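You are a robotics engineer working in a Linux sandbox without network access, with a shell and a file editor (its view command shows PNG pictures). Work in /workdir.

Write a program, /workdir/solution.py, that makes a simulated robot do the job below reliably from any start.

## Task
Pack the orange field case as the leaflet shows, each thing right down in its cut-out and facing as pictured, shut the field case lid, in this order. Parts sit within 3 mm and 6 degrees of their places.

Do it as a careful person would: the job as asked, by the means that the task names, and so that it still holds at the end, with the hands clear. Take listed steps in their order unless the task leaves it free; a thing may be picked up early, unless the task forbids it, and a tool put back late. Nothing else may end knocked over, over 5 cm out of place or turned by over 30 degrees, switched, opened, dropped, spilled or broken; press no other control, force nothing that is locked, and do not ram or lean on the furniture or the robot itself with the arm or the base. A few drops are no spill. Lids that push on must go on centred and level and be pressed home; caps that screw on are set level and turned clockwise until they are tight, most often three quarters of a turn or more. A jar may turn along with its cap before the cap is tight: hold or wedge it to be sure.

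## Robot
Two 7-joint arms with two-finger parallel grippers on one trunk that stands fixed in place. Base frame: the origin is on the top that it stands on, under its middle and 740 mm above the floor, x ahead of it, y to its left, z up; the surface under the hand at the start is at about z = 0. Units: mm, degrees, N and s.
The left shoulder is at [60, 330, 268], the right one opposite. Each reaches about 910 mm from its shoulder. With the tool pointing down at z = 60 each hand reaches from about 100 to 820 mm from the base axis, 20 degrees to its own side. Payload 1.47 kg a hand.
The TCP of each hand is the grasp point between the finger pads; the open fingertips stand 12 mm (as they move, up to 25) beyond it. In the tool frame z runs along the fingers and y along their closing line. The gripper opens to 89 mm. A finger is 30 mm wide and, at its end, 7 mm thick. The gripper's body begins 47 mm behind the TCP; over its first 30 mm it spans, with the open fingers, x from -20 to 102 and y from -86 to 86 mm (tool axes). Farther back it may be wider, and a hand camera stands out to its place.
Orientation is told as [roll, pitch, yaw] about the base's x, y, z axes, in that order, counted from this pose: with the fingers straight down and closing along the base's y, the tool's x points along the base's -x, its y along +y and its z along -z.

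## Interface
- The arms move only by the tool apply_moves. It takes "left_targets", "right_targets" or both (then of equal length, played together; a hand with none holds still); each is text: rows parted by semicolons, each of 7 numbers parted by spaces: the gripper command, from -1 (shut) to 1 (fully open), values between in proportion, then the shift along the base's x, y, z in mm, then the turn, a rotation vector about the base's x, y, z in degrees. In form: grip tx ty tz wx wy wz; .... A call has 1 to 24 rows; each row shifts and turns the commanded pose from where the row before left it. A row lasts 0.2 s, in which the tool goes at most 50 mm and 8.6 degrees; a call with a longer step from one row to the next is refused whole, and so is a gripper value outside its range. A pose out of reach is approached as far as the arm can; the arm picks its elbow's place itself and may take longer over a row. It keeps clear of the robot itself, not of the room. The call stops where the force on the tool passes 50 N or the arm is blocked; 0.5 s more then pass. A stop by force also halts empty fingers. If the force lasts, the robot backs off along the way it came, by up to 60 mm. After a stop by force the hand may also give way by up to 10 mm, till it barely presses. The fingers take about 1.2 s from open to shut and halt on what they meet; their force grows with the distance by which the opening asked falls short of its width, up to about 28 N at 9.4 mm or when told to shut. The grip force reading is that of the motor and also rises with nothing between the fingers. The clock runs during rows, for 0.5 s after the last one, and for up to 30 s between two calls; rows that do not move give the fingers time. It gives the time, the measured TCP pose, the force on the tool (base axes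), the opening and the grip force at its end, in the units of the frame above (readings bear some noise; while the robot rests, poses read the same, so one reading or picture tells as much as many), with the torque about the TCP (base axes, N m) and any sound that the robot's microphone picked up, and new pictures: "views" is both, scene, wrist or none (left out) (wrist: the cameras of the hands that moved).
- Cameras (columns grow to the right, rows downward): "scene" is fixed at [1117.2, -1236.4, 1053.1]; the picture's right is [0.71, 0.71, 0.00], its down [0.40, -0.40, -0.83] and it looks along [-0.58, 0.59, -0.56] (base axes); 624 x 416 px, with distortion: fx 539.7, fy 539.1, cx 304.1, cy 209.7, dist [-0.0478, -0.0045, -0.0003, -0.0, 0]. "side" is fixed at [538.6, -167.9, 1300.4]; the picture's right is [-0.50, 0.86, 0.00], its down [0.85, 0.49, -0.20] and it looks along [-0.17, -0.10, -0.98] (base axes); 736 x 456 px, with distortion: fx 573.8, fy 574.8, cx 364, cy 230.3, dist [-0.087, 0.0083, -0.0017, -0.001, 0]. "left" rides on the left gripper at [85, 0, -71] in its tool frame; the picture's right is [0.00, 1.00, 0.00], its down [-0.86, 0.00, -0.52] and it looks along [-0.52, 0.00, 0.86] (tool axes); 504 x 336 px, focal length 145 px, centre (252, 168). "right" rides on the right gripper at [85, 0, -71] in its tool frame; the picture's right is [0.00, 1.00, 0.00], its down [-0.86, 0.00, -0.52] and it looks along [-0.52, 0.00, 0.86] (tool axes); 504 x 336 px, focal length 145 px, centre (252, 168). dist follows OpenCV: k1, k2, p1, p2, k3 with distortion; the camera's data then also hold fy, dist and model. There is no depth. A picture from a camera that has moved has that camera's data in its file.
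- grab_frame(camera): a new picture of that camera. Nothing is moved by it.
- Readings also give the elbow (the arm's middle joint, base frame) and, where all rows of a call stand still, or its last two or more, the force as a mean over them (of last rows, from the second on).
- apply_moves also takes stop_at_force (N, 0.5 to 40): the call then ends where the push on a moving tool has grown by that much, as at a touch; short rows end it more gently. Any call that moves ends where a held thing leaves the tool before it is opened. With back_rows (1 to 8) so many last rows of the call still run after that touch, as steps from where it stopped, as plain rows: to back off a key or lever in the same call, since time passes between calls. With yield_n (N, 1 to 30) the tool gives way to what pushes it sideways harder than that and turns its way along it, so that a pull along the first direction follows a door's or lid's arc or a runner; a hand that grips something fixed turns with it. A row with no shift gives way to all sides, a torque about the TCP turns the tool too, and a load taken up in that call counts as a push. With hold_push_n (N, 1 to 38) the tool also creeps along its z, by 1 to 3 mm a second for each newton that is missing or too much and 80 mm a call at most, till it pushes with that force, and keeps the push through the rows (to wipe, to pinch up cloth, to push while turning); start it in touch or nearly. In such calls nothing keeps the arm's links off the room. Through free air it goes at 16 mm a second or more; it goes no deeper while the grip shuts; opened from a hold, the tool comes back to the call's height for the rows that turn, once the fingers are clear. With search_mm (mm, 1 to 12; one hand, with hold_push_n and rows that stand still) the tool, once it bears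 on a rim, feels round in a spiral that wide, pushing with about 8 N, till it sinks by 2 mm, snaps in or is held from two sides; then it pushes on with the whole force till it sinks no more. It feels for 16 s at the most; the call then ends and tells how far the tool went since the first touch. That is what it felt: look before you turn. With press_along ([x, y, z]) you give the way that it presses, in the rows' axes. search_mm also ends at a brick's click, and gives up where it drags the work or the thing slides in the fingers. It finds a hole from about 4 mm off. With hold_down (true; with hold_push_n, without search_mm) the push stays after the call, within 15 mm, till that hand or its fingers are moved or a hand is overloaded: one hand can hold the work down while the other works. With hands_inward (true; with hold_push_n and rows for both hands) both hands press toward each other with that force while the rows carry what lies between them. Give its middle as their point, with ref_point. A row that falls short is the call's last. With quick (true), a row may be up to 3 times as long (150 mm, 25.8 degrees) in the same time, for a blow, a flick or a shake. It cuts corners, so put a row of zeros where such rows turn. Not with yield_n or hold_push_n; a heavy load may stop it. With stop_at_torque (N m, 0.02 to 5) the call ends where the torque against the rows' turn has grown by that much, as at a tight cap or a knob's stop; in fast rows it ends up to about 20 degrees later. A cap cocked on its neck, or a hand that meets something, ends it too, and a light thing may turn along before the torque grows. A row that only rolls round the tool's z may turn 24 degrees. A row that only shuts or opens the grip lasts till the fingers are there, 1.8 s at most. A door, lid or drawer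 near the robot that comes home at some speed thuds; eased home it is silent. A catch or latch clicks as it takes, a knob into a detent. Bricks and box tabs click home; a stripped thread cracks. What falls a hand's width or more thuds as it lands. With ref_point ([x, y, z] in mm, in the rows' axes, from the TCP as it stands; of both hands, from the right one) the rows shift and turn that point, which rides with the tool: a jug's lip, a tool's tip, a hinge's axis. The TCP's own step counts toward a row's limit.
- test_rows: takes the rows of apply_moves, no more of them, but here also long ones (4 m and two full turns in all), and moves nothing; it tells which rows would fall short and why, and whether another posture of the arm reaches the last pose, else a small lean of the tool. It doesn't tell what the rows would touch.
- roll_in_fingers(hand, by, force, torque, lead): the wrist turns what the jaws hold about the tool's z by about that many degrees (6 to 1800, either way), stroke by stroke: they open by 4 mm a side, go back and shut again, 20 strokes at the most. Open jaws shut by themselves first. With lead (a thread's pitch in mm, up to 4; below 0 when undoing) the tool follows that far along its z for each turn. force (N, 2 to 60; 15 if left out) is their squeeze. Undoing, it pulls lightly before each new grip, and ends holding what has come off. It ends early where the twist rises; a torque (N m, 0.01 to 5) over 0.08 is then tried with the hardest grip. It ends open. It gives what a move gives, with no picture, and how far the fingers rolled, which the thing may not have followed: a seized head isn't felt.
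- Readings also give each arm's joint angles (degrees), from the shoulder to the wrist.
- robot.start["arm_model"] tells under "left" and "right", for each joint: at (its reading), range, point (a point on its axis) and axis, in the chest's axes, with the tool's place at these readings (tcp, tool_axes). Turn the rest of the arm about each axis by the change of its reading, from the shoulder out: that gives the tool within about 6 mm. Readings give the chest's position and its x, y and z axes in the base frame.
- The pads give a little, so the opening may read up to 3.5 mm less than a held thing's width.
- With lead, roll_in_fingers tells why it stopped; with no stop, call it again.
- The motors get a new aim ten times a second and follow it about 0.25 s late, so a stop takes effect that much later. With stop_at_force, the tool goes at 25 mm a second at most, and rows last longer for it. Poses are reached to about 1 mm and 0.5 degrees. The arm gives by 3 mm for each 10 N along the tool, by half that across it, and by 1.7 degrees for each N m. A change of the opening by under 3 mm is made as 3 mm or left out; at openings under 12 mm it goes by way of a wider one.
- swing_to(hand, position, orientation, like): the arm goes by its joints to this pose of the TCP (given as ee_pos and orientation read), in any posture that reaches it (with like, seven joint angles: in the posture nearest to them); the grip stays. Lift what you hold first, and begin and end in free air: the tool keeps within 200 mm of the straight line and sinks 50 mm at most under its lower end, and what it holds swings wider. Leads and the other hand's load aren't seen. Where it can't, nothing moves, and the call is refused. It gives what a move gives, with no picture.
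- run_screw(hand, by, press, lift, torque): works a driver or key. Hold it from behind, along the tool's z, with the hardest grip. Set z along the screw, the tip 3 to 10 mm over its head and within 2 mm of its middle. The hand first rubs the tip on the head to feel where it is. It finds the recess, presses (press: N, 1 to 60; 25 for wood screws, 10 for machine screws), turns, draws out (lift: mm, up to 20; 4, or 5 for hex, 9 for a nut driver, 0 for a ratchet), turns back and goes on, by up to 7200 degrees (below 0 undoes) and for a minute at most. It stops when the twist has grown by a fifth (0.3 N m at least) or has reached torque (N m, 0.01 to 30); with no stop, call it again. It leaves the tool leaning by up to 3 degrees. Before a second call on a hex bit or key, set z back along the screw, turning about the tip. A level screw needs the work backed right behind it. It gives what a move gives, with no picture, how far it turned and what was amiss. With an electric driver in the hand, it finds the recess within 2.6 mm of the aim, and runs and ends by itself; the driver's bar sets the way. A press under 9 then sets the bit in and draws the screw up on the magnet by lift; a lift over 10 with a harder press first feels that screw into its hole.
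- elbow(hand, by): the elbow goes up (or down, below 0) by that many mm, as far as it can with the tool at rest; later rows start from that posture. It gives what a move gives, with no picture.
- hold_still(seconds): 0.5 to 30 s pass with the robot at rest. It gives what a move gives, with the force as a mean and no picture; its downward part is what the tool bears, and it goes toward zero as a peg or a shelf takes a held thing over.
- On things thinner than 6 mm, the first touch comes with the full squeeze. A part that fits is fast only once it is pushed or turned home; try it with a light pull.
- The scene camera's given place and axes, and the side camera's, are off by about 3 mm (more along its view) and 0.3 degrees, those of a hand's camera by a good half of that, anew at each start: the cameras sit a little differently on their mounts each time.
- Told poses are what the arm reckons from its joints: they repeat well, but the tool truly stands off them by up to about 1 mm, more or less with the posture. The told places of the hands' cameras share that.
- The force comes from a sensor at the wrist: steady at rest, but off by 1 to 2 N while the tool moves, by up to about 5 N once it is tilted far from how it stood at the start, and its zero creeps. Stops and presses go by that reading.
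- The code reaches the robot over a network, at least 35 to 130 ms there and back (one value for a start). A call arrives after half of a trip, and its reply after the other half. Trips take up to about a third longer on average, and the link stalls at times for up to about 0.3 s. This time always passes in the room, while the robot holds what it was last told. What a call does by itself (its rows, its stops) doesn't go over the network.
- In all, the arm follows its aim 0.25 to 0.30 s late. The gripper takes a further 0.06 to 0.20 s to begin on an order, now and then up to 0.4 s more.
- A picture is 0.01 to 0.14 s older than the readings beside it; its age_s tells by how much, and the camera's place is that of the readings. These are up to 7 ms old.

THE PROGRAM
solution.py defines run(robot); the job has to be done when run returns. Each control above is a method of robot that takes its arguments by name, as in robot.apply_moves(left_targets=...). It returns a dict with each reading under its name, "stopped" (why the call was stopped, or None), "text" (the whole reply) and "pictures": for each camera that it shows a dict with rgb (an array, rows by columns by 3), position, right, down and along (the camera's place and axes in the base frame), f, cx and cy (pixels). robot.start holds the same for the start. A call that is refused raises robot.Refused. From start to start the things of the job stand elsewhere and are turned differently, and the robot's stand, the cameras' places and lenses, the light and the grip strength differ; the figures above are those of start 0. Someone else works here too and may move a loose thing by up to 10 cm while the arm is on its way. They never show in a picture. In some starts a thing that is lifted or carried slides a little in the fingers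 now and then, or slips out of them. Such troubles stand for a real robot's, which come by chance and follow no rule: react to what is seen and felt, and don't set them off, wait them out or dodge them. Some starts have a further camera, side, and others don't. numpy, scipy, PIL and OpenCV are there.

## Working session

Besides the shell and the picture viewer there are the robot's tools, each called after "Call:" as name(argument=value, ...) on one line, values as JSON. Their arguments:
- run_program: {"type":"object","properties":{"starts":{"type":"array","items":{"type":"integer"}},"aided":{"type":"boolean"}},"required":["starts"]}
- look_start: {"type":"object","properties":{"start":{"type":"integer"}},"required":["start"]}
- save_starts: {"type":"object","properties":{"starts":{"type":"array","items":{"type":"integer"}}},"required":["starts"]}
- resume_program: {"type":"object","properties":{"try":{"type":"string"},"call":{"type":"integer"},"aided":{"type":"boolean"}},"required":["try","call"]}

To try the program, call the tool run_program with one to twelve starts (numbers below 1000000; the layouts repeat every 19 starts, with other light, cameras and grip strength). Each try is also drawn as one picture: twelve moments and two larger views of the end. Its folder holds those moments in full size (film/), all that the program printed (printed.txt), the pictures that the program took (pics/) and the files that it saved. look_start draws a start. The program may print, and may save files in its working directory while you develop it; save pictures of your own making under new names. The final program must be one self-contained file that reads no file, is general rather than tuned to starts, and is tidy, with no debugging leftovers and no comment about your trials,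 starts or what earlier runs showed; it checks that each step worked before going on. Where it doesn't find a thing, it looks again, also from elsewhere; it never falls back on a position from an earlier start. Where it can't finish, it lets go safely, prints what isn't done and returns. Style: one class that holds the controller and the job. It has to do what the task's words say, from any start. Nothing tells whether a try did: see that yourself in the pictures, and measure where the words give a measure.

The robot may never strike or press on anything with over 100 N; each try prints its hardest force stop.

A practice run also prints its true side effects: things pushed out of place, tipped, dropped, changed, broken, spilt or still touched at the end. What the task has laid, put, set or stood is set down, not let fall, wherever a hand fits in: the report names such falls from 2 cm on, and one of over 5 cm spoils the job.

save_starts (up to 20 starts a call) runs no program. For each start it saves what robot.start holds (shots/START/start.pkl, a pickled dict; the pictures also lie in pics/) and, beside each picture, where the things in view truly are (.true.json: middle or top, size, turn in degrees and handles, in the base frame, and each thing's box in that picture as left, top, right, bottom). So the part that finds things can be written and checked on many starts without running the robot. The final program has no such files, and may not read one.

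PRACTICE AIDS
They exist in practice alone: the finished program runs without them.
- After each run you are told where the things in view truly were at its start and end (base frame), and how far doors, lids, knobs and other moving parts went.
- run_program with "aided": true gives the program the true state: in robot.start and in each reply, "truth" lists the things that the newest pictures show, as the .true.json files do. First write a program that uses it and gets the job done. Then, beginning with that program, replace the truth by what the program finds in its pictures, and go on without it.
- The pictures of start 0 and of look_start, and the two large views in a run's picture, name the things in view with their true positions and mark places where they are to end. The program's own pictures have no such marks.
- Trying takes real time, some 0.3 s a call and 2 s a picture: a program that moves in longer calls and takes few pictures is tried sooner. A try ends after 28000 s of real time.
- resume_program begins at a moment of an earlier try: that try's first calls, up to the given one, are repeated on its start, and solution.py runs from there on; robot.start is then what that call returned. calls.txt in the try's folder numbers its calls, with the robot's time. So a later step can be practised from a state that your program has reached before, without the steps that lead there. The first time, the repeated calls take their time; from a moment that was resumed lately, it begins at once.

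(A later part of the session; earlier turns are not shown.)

```bash
cd /workdir; cat src/5_look.py src/6_plan.py
```

```text
    # ---- Looking

    def look(self):
        reply = self.robot.grab_frame(camera='right')
        self.now.update(reply)
        return self.make_view(reply['pictures']['right'], self.pose(), self.now['right_gripper_width'])

    def look_wide(self):
        """A picture with the fingers out of the way."""
        if self.opening['right'] < 89:
            self.grip('right', 89)
        return self.look()

    def try_look(self, pose):
        """A picture from this pose, in a list that is empty if the hand can't get there."""
        room = self.clearance('right', pose[None], self.hand_points(89), self.obstacles('right'))[0][0]
        return [self.look_wide()] if room > 3 and self.try_travel('right', pose) else []

    def look_from(self, base, places):
        return [view for x, y, height, yaw in places for view in self.try_look(base @ tool_pose((x, y, height), (0, 0, yaw)))]

    def look_at(self, place, side):
        """A near picture of the place, as much from that side as the arm can."""
        spots = np.r_[lattice([65], [-125, -65, 0, 65, 125], [0]), lattice([10, -45], [0], [0])]
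        poses = np.array([tool_pose((*place[:2], place[2] + height), (0, 0, yaw)) @ frame(-spot)
                          for height in (80, 120, 170) for yaw in range(45, 316, 45) for spot in spots])
        gap, joints = self.clearance('right', poses, self.hand_points(89), self.obstacles('right'))
        eyes = carry(poses, [(85, 0, -71)])[:, 0]
        sight = np.linspace(eyes, np.broadcast_to(place + (0, 0, 20), eyes.shape), 30)
        hidden = (self.gaps(sight, self.case_solids(), 10.) < 3).any(0)
        cost = (np.linalg.norm(unit(eyes - place) - unit(np.asarray(side, float)), axis=1) + np.linalg.norm(eyes - place, axis=1) / 250
                + abs(joints[:, 6]) / 400 + hidden)
        for k in np.flatnonzero(gap > 15)[np.argsort(cost[gap > 15])][:8]:
            views = self.try_look(poses[k])
            if views:
                return views
        return []

    def find_case(self):
        """Finds the case from above, then measures it and the camera's mount from nearer; gives the near pictures."""
        before = self.case
        for shift in ((0, 0, 0), (-60, 120, 0), (40, -120, 0)):
            self.swing('right', tool_pose(np.add(PARKED['right'], shift)))
            view = self.look_wide()
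            score, case = self.spot_case(view)
            if score > .7:
                self.case = case
                self.fit_case([view], (4, 2))
                self.board = self.case if before is None else self.board
                views = self.look_from(self.case, CASE_VIEWS)
                if self.fit_case([view] + views, (10, 5, 3, 2, 1.5), calibrate=True) > .5:
                    return views
        raise Setback('the open case is not to be seen')

    def check_case(self, view):
        """Follows the case if it has been shifted a little; tells whether it is there."""
        before = self.case
        for reaches in ((2.5, 1.5), (12, 6, 3, 2, 1.5)):
            share = self.fit_case([view], reaches)
            self.log_case(share, before)
            if share > .4:
                return True
            self.case = before
        return False

    def loose(self):
        return [thing for thing in self.things if thing.slot is None and not (self.held and self.held.thing is thing)]

    def update_things(self, views, around=None, radius=700., stacked=False):
        """Searches for the loose things that are missing or aren't where they were."""
        for thing in sorted(self.loose(), key=lambda thing: not self.models[thing.kind].walls):
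            before = thing.pose
            if before is not None:
                if around is not None and np.linalg.norm(before[:2, 3] - around) > radius:
                    continue
                share, area = self.agreement(thing.kind, before, views, self.occluders(before[:3, 3], [thing]))
                if share > .45 or area < self.models[thing.kind].half[:2].prod():
                    continue
            thing.pose = None
            found = self.search(thing.kind, views, self.board[:2, 3] if around is None else around, radius + 120, stacked)
            thing.pose, thing.tried = before if found is None else found, []

    def survey(self, views=()):
        """Searches the table, from other sides too and on top of the other things if one is missing."""
        for height, yaw, stacked in ((170, 180, False), (190, 130, True), (150, 230, True)):
            views = list(views)[-9:] + self.look_from(self.board, [(x, y, height, yaw) for x, y in TABLE_VIEWS])
            self.update_things(views, stacked=stacked)
            if all(thing.pose is not None for thing in self.loose()):
                return

    def inspect(self, thing):
        """Measures the thing from near by, searching for it anew if it isn't there; gives what was found."""
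        for attempt in range(5):
            if thing.pose is None or attempt == 2:
                thing.pose = None
                self.survey()
            if thing.pose is None:
                break
            place, views, found = thing.pose[:3, 3], [], None
            level = thing.pose[:3, 2] * (1, 1, 0)
            sides = [(0, .5, 1), (0, -.5, 1)] if np.linalg.norm(level) < .7 else np.outer((1, -1), unit(level)) + (0, 0, 1)
            for side in [*sides, (1, 0, 1), (-1, 0, 1)]:
                views += self.look_at(place, side)
                if len(views) > 1:
                    found = self.measure(thing, views)
                    if found.certain and (found.sharp or found.flat) or not found.there:
                        break
            there = found and found.there and (found.certain or attempt > 2 or self.models[thing.kind].colour != 'white')
            if not there:
                thing.pose = None
            self.update_things(views, place[:2], 140.)
            if there:
                return found
        thing.pose = None
        raise Setback('the %s is not to be found' % thing.kind)

    # ---- Planning

    def grasp_costs(self, thing, hand, poses, allowed=True, approach=APPROACHES[0], ways=()):
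        """How awkward each grasp is with the thing at each of the poses; infinite where it can't be made.

        The ways are changes of the tool's pose that have to be clear as well."""
        model, solids, (spare, lean) = self.models[thing.kind], self.obstacles(hand, [thing]), approach
        tools = poses[:, None] @ model.grasps
        allowed = allowed & (abs(tools[..., 2, 1]) < (.2 if model.round else .6)) & (tools[..., 2, 2] < -.55) & (abs(lean[3]) * model.widths < 700)
        tools = tools @ at_pads(lean)
        costs = np.full(tools.shape[:2], np.inf)
        for width in np.unique(model.widths):
            chosen, points = allowed & (model.widths == width), self.hand_points(width + spare)
            gap, joints = self.clearance(hand, tools[chosen], points, solids)
            for way in ways:
                clear = gap > .5
                gap[clear] = np.minimum(gap[clear], self.clearance(hand, way(tools[chosen][clear]), points, solids)[0])
            awkward = 6 / (abs(gap) + 1) + 4 * (1 + tools[chosen][:, 2, 2]) + (joints[:, 6] / 130) ** 6
            awkward += 30 / (abs(joints[:, 3]) + 1) + 40 / (abs(joints[:, 5]) + 1) + (joints[:, 4] / 70) ** 4
            costs[chosen] = np.where(gap > .5, awkward, np.inf)
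        return costs + model.dislike + 6 * (hand == 'left')

    def taking_costs(self, thing, hand, poses):
        """The costs of picking the thing up, by approach, pose and grasp; what has failed before costs more."""
        ways = [lambda tools, move=move, distance=distance: move(tools, distance) for move in (drawn_back, raised) for distance in (20, 45)]
        costs = np.array([self.grasp_costs(thing, hand, poses, True, approach, ways) + 2.5 * bool(k) + abs(approach[1][3]) / 6
                          for k, approach in enumerate(APPROACHES)])
        for other, tool in thing.tried:
            tools = np.array([poses[:, None] @ self.models[thing.kind].grasps @ at_pads(lean) for _, lean in APPROACHES])
            costs += 8 * (np.linalg.norm((tools - tool)[..., :3, :] * (20, 20, 20, 1), axis=(3, 4)) < 6) * (other == hand)
        return costs

    def free_places(self, thing):
        """Poses in which the thing may be set down for a new grasp, and how awkward each is."""
        model, solids, poses = self.models[thing.kind], self.thing_solids([thing]) + self.case_solids()[:1], []
        for side in (-1, 1):
            for ys, count in (([230, 280, 330], 2), ([470], 1)):
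                spots = carry(self.board, lattice([-75, -25, 25, 75], side * np.array(ys), [25]))
                worth = self.gaps(spots, solids, 100.) - np.abs(np.linalg.norm(spots[:, :2] - (60, -330), axis=1) - 430) / 20
                for _ in range(count):
                    spot = spots[worth.argmax()]
                    worth[np.linalg.norm(spots - spot, axis=1) < 80] = -99
                    poses += [frame(spot, turn(0, 0, yaw) @ axes) for axes in model.rests for yaw in range(0, 360, 45)]
        poses = np.array(poses)
        ground = self.ground(poses[:, :3, 3])
        poses[:, 2, 3] = ground + self.height(thing.kind, poses)
        room = self.gaps(carry(poses, self.shell(thing.kind)), solids).min(1)
        awkward = 40 / np.maximum(room, 1) + np.linalg.norm(poses[:, :2, 3] - thing.pose[:2, 3], axis=1) / 400
        return poses[room > 10], (awkward + 3 * (poses[:, 2, 2] < .7) + (ground == 0))[room > 10]

    def plan(self, thing, slot=None, away_from=None, direct=True):
        """The first move on the cheapest way to the cut-out, or else to a free place away from a point; None if there is none.

        Unless it may go there directly, the thing is set down on its way to the cut-out."""
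        model, pose = self.models[thing.kind], thing.pose
        if model.round and abs(pose[2, 2]) < .9:
            pose = pose @ frame(axes=turn(0, 0, np.degrees(np.arctan2(pose[2, 1], pose[2, 0]))))
        starts = np.array([pose @ frame(axes=axes) for axes in model.equals])
        goals = np.array([self.place(slot) @ frame(axes=axes) for axes in model.equals[::6]] if slot is not None else []).reshape(-1, 4, 4)
        ends = self.grasp_costs(thing, 'right', goals, model.inserting, APPROACHES[1], [lambda tools: raised(tools, 45)])
        take = self.taking_costs(thing, 'right', starts)
        step = direct and self.first_move(thing, 'right', starts, take[:2], goals, ends, 24.)
        if step:
            step.slot = slot
            return step
        places, awkward = self.free_places(thing)
        holds = self.grasp_costs(thing, 'right', places)
        if slot is None:
            onward = awkward + np.where(np.linalg.norm(places[:, :2, 3] - away_from[:2], axis=1) < 170, np.inf, 20 * (places[:, 2, 2] < .7))
        else:
            to_go = finish = ends.min(0)
            for _ in range(4):
                onward = (holds + to_go).min(1) + awkward + 10
                to_go = np.minimum(finish, (holds + onward[:, None]).min(0, initial=np.inf))
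        return (self.first_move(thing, 'right', starts, take, places, holds + onward[:, None])
                or self.first_move(thing, 'left', starts, self.taking_costs(thing, 'left', starts), places,
                                   self.grasp_costs(thing, 'left', places) + onward[:, None]))

    def first_move(self, thing, hand, starts, take, goals, ends, limit=np.inf):
        """The cheapest pair of a grasp and a place to let go that has a clear way between them.

        A thing taken with a leaning hand may or may not turn with the pads, so half of the lean is reckoned with."""
        model, solids = self.models[thing.kind], self.obstacles(hand, [thing])
        total = take.min((0, 1)) + ends
        for _ in range(30):
            if not total.min(initial=np.inf) < limit:
                return None
            goal, k = np.unravel_index(total.argmin(), total.shape)
            approach, start = np.unravel_index(take[..., k].argmin(), take.shape[:2])
            (spare, lean), width = APPROACHES[approach], model.widths[k]
            grasp = model.grasps[k] @ at_pads(lean * (0, 0, 1, .5, 0, 0))
            tool, release = starts[start] @ model.grasps[k] @ at_pads(lean), goals[goal] @ grasp
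            way_out = np.array([drawn_back(release, 20), drawn_back(release, 45)])
            if (self.clearance(hand, way_out, self.hand_points(width + 6), solids)[0].min() > 0
                    and self.route(hand, raised(tool, 45), raised(release, 45), self.loaded_points(thing.kind, width, np.linalg.inv(grasp)), solids)):
                return Record(thing=thing, hand=hand, start=starts[start], grasp=grasp, tool=tool, width=width, spare=spare,
                              roll=lean[3], goal=goals[goal], slot=None)
            total[:, k] += 1.5
            total[goal] += .5
            total[goal, k] = np.inf
        return None

    def make_room(self, thing):
        """A move that takes a neighbour out of the thing's way."""
        others = [other for other in self.loose() if other is not thing and other.pose is not None]
        gaps = [self.gaps(carry(thing.pose, self.shell(thing.kind)), [(other.pose, self.models[other.kind].half)]).min() for other in others]
        for gap, other in sorted(zip(gaps, others), key=lambda pair: pair[0]):
            if gap < 130:
                self.inspect(other)
                step = self.plan(other, away_from=thing.pose[:3, 3])
                if step:
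                    return step
        raise Setback('the %s can not be grasped' % thing.kind)
```

```bash
cd /workdir; cat src/7_job.py src/8_debug.py src/9_tail.py
```

```text
    # ---- Handling

    def lose_hold(self):
        """Reckons with the thing lying under the hand."""
        held, self.held = self.held, None
        if held:
            held.thing.pose = self.pose(held.hand) @ held.pose
            held.thing.pose[2, 3] = self.ground(held.thing.pose[:3, 3]) + self.height(held.thing.kind, held.thing.pose)
        raise Setback('the fingers lost their hold')

    def still_there(self, thing):
        views, solids = [self.look()], self.occluders(thing.pose[:3, 3], [thing])
        pose = self.climb(thing.kind, thing.pose[None], views, solids, (1.5, 1.5, 0, 0, 0, 2.5), 6)
        if pose[2, 2] > .9:
            pose = self.fit_edges(thing.kind, pose, views, solids, FLAT)[0]
        share, area = self.agreement(thing.kind, pose, views, solids)
        self.log_there(thing, pose, share, area)
        return area < 150 or share > .5 and np.linalg.norm((pose - thing.pose)[:3, 3]) < (4.5 if area > 400 else 7)

    def pick(self, step):
        thing, hand, tool = step.thing, step.hand, step.tool
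        thing.pose = step.start
        thing.tried.append((hand, tool))
        self.grip(hand, step.width + step.spare)
        self.travel(hand, drawn_back(tool, 45))
        if hand == 'right' and not self.still_there(thing):
            raise Setback('the %s is no longer where it was' % thing.kind)
        self.settle(hand, drawn_back(tool, 45))
        if not (self.feel_to(hand, drawn_back(tool, 20)) and self.feel_to(hand, tool)):
            raise Setback('the fingers met something on their way to the %s' % thing.kind)
        self.settle(hand, tool)
        self.grip(hand, 0)
        width = self.now[hand + '_gripper_width']
        if not -5 < width - step.width < 3 + abs(step.roll) / 4:
            self.grip(hand, step.width + step.spare)
            thing.pose = thing.pose if width > 8 else None
            raise Setback('the fingers did not close on the %s as they should' % thing.kind)
        slack = np.linalg.inv(self.pose(hand)) @ tool
        pitch = np.degrees(np.arctan2(slack[0, 2], slack[2, 2]))
        self.held = Record(thing=thing, hand=hand, origin=thing.pose, width=step.width,
                           pose=frame(slack[:3, 3] * (1, 0, 1), turn(0, pitch, 0)) @ np.linalg.inv(step.grasp))
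        if step.slot is not None:
            self.check_hold(self.look())
        if not self.follow(hand, [raised(self.pose(hand), 45)], 15, stop_at_force=10):
            raise Setback('the %s does not come free' % thing.kind)

    def check_hold(self, view):
        """Measures where along the pads the held thing is; they keep it centred and square."""
        held = self.held
        pose, share = self.fit_edges(held.thing.kind, view.tool @ held.pose, [view], [], (3, 0, 0, 0, 0, 0), view.tool)
        self.log_hold('grip', view, np.linalg.inv(view.tool) @ pose, share)
        if share > .4:
            held.pose = (held.pose + np.linalg.inv(view.tool) @ pose) / 2

    def tool_for(self, pose, height):
        """Where the tool has to be for the held thing to be that high above the pose."""
        return raised(pose, height) @ np.linalg.inv(self.held.pose)

    def let_go(self, spare):
        held, self.held = self.held, None
        held.thing.pose = self.pose(held.hand) @ held.pose
        self.grip(held.hand, held.width + spare)
        self.follow(held.hand, [drawn_back(self.pose(held.hand), 45)], 15)

    def set_down(self, pose):
        hand = self.held.hand
        self.travel(hand, self.tool_for(pose, 45))
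        if self.feel_to(hand, self.tool_for(pose, 12), 4.):
            self.feel_to(hand, self.tool_for(pose, -8), 4., 1.5)
        self.let_go(10)

    def lower(self, goal):
        """Lowers the held thing till it bears on something; tells whether that is the cut-out's floor.

        A thing that has slid down in the fingers meets both the rim and the floor early."""
        depth = FOAM - FLOOR
        for height, step in ((depth + 8, 3.), (depth + 5.5, 3.), (depth + 3, 3.), (-6, 1.5)):
            if not self.feel_to('right', self.tool_for(goal, height), 4.5, step):
                break
            self.log_aim(goal, height)
        if 1.5 < self.height_over(goal) < depth - 3:
            self.log_aim(goal, -1)
            self.feel_to('right', self.tool_for(goal, -6), 6., 1.5)
        self.log_aim(goal, -1)
        return self.height_over(goal) < depth - 6

    def height_over(self, goal):
        return (self.pose() @ self.held.pose - goal)[2, 3]

    def insert(self, slot, goal):
        """Puts the held thing into its cut-out; where it meets the rim, it is lifted and tried a little to one side."""
        way = np.linalg.inv(self.place(slot)) @ goal
        self.travel('right', self.tool_for(goal, 48))
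        for poke in POKES:
            self.feel_to('right', self.tool_for(goal, 35), 4.5)
            if not self.check_case(self.look()):
                raise Setback('the case is no longer where it was')
            goal = self.place(slot) @ way
            if self.lower(moved(goal, np.r_[aim(self.pose(), (*poke, 0)), 0, 0, 0])):
                return self.let_go(6)
        raise Setback('the %s does not go into its cut-out' % self.held.thing.kind)

    def sits(self, kind, pose, slot):
        place = self.place(slot)
        return np.linalg.norm((pose - place)[:3, 3]) < 2.2 and self.same_way(kind, pose, place, 9 if self.models[kind].round else 4)

    def seen_seated(self, thing, slot, views):
        """Whether the pictures show the thing down in its cut-out, the right way round."""
        kind, place = thing.kind, self.place(slot)
        solids = self.occluders(place[:3, 3], [thing], 0.)
        pose, share = self.fit_edges(kind, place, views, solids, FLAT)
        marks = max(self.mark_score(kind, pose @ frame(axes=axes), views, solids) for axes in self.models[kind].equals)
        self.log_seat(kind, pose, place, share, marks, self.agreement(kind, pose, views, solids)[0])
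        return share > .45 and marks > .1 and self.sits(kind, pose, slot) and self.agreement(kind, pose, views, solids)[0] > .5

    def transfer(self, step):
        if step.hand == 'left':
            self.park('right')
        self.pick(step)
        if step.slot is None:
            self.set_down(step.goal)
        else:
            self.insert(step.slot, step.goal)
        step.thing.tried = []
        if step.hand == 'left':
            self.park('left')

    def free_hands(self):
        """Sets down what is held, where it came from if that can be, and takes the hands up."""
        for back in (True, False):
            try:
                if self.held and back:
                    self.feel_to(self.held.hand, raised(self.pose(self.held.hand), 45), 10., 15.)
                    self.set_down(self.held.origin)
                elif self.held:
                    self.feel_to(self.held.hand, raised(self.pose(self.held.hand), -self.pose(self.held.hand)[2, 3]), 4., 2.)
                    self.let_go(10)
            except Setback as setback:
                print('While letting go,', setback)
        for hand in ('right', 'left'):
            if self.pose(hand)[2, 3] < 100:
                self.feel_to(hand, raised(drawn_back(self.pose(hand), 20), 30), 15.)

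    # ---- The job

    def regain_view(self):
        """Makes sure of the case's place after a setback."""
        self.try_travel('left', tool_pose(PARKED['left']))
        if not any(self.check_case(view) for view in self.look_from(self.case, CASE_VIEWS[:1])):
            self.find_case()
        for thing in self.things:
            if thing.slot is not None:
                thing.pose = self.place(thing.slot)

    def pack(self, slot):
        """Brings a thing into this cut-out, by way of new grasps if need be."""
        kind, place, upset, misses = LEAFLET[slot][0], self.place(slot)[:3, 3], False, 0
        for _ in range(14):
            thing = min((thing for thing in self.loose() if thing.kind == kind),
                        key=lambda thing: -1 if thing.pose is None else np.linalg.norm(thing.pose[:3, 3] - place))
            try:
                if upset:
                    self.regain_view()
                found = self.inspect(thing)
                seated, upset, misses = self.sits(kind, thing.pose, slot), False, 0
                if not seated:
                    step = self.plan(thing, slot, direct=found.flat or found.sharp and not thing.tried) or self.make_room(thing)
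                    self.log_step(step)
                    self.transfer(step)
                    seated = step.slot is not None and self.seen_seated(thing, slot, [self.look()])
                if seated:
                    thing.slot, thing.pose = slot, self.place(slot)
                    return
            except (Setback, self.robot.Refused) as setback:
                print('Trying again, as', setback)
                self.free_hands()
                upset, misses = True, misses + (thing.pose is None)
                if misses > 3:
                    break
        raise Setback('the %s could not be packed' % kind)

    def pack_all(self):
        """Fills the cut-outs in the leaflet's order, then looks them all over and mends what isn't right."""
        for _ in range(3):
            for slot in range(len(LEAFLET)):
                if all(thing.slot != slot for thing in self.things):
                    self.pack(slot)
            views = self.look_from(self.case, PACKED_VIEWS)
            self.fit_case(views, (2.5, 1.5))
            for thing in self.things:
                if not self.seen_seated(thing, thing.slot, views):
                    thing.slot = None
            if not self.loose():
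                return
        raise Setback('not everything sits in its cut-out')

    def tab_pose(self, angle, lean, deep, forward):
        """The tool's pose on the lid's tab; deep and forward tell where on the pads the tab lies."""
        tab = carry(frame(HINGE, turn(0, -angle, 0)), [(225.5, 0, 16)])[0]
        return self.case @ tool_pose(tab, (0, -lean, 180)) @ frame((15 - forward, 0, deep - fingertip(TAB)))

    def swing_lid(self, angles, hold):
        """Takes the tab and carries it along its arc, giving way to what pulls along the lid or its hinge."""
        idle, give = np.array(self.now['right_ft_force']), np.zeros(6)
        self.grip('right', 0)
        if abs(self.now['right_gripper_width'] - TAB) > 5:
            raise Setback("the fingers did not close on the lid's tab")
        for angle in angles:
            goal = moved(self.tab_pose(angle, *hold), give)
            if not (self.follow('right', [goal], 12) if angle > 4 else self.feel_to('right', goal, 20., 2.)):
                break
            across = self.case[:3, :3] @ turn(0, -angle, 0)[:, 2]
            force = self.now['right_ft_force'] - idle
            give[:3] += .15 * (force - across * (force @ across))
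            self.log_lid(angle, force, give)

    def lower_lid(self):
        """Pulls the open lid upright by its tab, shifts the grip and takes the lid down."""
        self.grip('right', TAB + 24)
        self.travel('right', drawn_back(self.tab_pose(LID_OPEN, *TAB_HIGH), 40))
        if not self.feel_to('right', self.tab_pose(LID_OPEN, *TAB_HIGH), 4.):
            raise Setback("the fingers met something on their way to the lid's tab")
        self.settle('right', self.tab_pose(LID_OPEN, *TAB_HIGH))
        self.swing_lid((96, 90, 84), TAB_HIGH)
        self.grip('right', TAB + 22)
        self.follow('right', [self.tab_pose(84, *TAB_LOW)], 12)
        self.swing_lid([*range(78, 0, -6), -1.5], TAB_LOW)

    def press_lid(self):
        """Takes the tab of a lid that is down, and presses it home."""
        self.follow('right', [raised(self.tab_pose(0, *TAB_LOW), 120)])
        self.feel_to('right', self.tab_pose(1, *TAB_LOW), 4.)
        self.swing_lid([-4], TAB_LOW)

    def latched(self):
        """Whether the lid, held by its tab, is down and stays so under a light pull."""
        self.log_lid('end', self.now['right_ft_force'], self.now['heard'])
        self.grip('right', TAB + 10)
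        self.grip('right', 0)
        down = abs(difference(self.pose(), self.tab_pose(0, *TAB_LOW))[:3]).max() < 14 and abs(self.now['right_gripper_width'] - TAB) < 5
        return down and not self.feel_to('right', raised(self.pose(), 7), 4., 1.)

    def shut_lid(self):
        is_open = True
        for _ in range(4):
            try:
                self.lower_lid() if is_open else self.press_lid()
                if self.latched():
                    return
            except (Setback, self.robot.Refused) as setback:
                print('Trying again, as', setback)
            finally:
                self.log_lid('pull', self.pose()[:3, 3], self.now['heard'])
                self.grip('right', TAB + 24)
                self.follow('right', [drawn_back(self.pose(), 60)], 20)
            self.follow('right', [raised(self.pose(), 400 - self.pose()[2, 3]), tool_pose(PARKED['right'])])
            is_open = self.spot_case(self.look())[0] > .7
            if is_open:
                self.regain_view()
        raise Setback('the lid is not latched')

    def run(self):
        try:
            self.swing('left', tool_pose(PARKED['left']))
            views = self.find_case()
            self.board = self.case
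            self.balance_white(views)
            self.survey(views)
            self.pack_all()
            self.shut_lid()
            print('The case is packed and its lid is latched.')
        except (Setback, self.robot.Refused) as setback:
            self.free_hands()
            missing = ', '.join(thing.kind for thing in self.things if thing.slot is None) or 'nothing'
            print('Stopped, as %s. The lid is not latched. Not packed: %s.' % (setback, missing))

    def say(self, *a):
        with open('log.txt', 'a') as f:
            print('%4.0f' % self.now['time'], *[np.round(np.array(x, float), 2).tolist() if isinstance(x, (np.ndarray, float, np.floating)) else x for x in a], file=f)

    def true(self, kind, near):
        word = {'green box': 'green prop', 'purple box': 'purple', 'red pot': 'red filter', 'teal pot': 'teal', 'pink pot': 'pink'}.get(kind, kind)
        T = [t for t in self.now.get('truth') or [] if word in t['name'] and 'size' in t]
        if not T: return ''
        t = min(T, key=lambda t: np.linalg.norm(np.array(t['centre']) - near))
        return 'TRUE-EST %s y%s T%s' % (np.round(np.array(t['centre']) - near, 1).tolist(), t['yaw'], t.get('tilt'))

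    def keep(self, view, tag):
        import pickle
        self.n = getattr(self, 'n', 0) + 1
        d = {k: v for k, v in vars(view).items() if k not in ('shares', 'evidence', 'free')}; d['rgb'] = view.rgb.astype(np.uint8); d['kind'] = None
        pickle.dump(dict(view=d, tag=tag, time=self.now['time'], case=self.case, board=self.board, mount=self.mount, white=self.white, truth=self.now.get('truth'), things=[dict(vars(t)) for t in self.things],
                         held=self.held and {k: (v.kind if k == 'thing' else v) for k, v in vars(self.held).items()}, now={k: v for k, v in self.now.items() if k not in ('pictures', 'text')}), open('v%03d.pkl' % self.n, 'wb'))

    def log_hold(self, tag, view, pose, share):
        self.say(' ', tag, difference(pose, self.held.pose)[[0, 2, 4]], 'at', np.r_[pose[[0, 2], 3], np.degrees(np.arcsin(pose[0, 2]))], share, 'w', self.now['right_gripper_width'], self.true(self.held.thing.kind, (view.tool @ pose)[:3, 3]), 'v', self.n)

    def log_there(self, thing, pose, share, area):
        self.say('  there', (pose - thing.pose)[:3, 3], share, round(area), self.true(thing.kind, thing.pose[:3, 3]), 'v', self.n)

    def log_case(self, share, before):
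        self.say('  case', difference(self.case, before)[[0, 1, 5]], share)

    def log_aim(self, goal, height):
        self.say('  aim' if height > 0 else '  low', difference(self.pose() @ self.held.pose, goal), *(() if height > 0 else ('J', np.round(self.now['right_joint angles']).astype(int).tolist())))

    def log_seat(self, kind, pose, place, share, marks, agree):
        self.say('  seat', kind, difference(pose, place)[[0, 1, 5]], share, marks, agree, 'v', self.n)

    def log_step(self, step):
        self.say('STEP', step.thing.kind, step.hand, 'w', step.width, step.spare, 'from', (step.start - self.board)[:3, 3].round(), step.start[2, :3], tool_angles(step.tool).round(), 'to',
                 step.slot if step.slot is not None else ((step.goal - self.board)[:3, 3].round().tolist(), step.goal[2, :3].round().tolist()), tool_angles(step.goal @ step.grasp).round(), np.array(self.dbg_m, float), 'v', self.n)

    def log_lid(self, angle, force, give):
        self.say('  lid', angle, force, give if not isinstance(give, np.ndarray) else give[:3])

    _swing = swing

    def swing(self, hand, goal):
        j = np.array(self.now[hand + '_joint angles']); self._swing(hand, goal)
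        d = np.array(self.now[hand + '_joint angles']) - j
        P = self.forward(hand, j + np.linspace(0, 1, 9)[:, None] * d)[0][:, :3, 3]
        if self.held or abs(d[2]) > 20: self.say('  swing', 'held' if self.held else '', d.round(), abs(P - np.linspace(P[0], P[-1], 9)).max(0).round())

    _look, _measure, _send, _search, _free_hands = look, measure, send, search, free_hands

    def free_hands(self):
        import sys
        self.say('SETBACK', sys.exc_info()[1], 'v', self.n, (self.pose() - self.board)[:3, 3], self.now['right_gripper_width'], self.now['right_ft_force'])
        self._free_hands()

    def look(self):
        import sys
        view = self._look(); f = sys._getframe(1)
        while f.f_code.co_name in ('try_look', 'look_wide'): f = f.f_back
        self.keep(view, f.f_code.co_name); return view

    def measure(self, thing, views):
        r = self._measure(thing, views); self.dbg_m = self.dbg
        if not (r.there and r.certain and r.sharp) and hasattr(self, 'n'): self.say('  measure', thing.kind, [bool(x) for x in (r.there, r.certain, r.sharp)], np.array(self.dbg, float), 'v', self.n)
        return r

    def search(self, kind, views, around, radius, stacked=False):
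        r = self._search(kind, views, around, radius, stacked)
        if hasattr(self, 'n') and (r is None or any(t.slot is not None for t in self.things) or radius < 600): self.say('  search', kind, None if r is None else (r - self.board)[:3, 3].round(), 'v', self.n)
        return r

    def send(self, hand, rows, **options):
        r = self._send(hand, rows, **options)
        if not r and 'as much as was asked' not in self.now['stopped']: self.say('  STOP', self.now['stopped'][:150], self.pose(hand)[:3, 3].round(), np.round(self.now[hand + '_joint angles']))
        if self.now['heard']: self.say('  HEARD', self.now['heard'])
        return r


def run(robot):
    Packer(robot).run()
```

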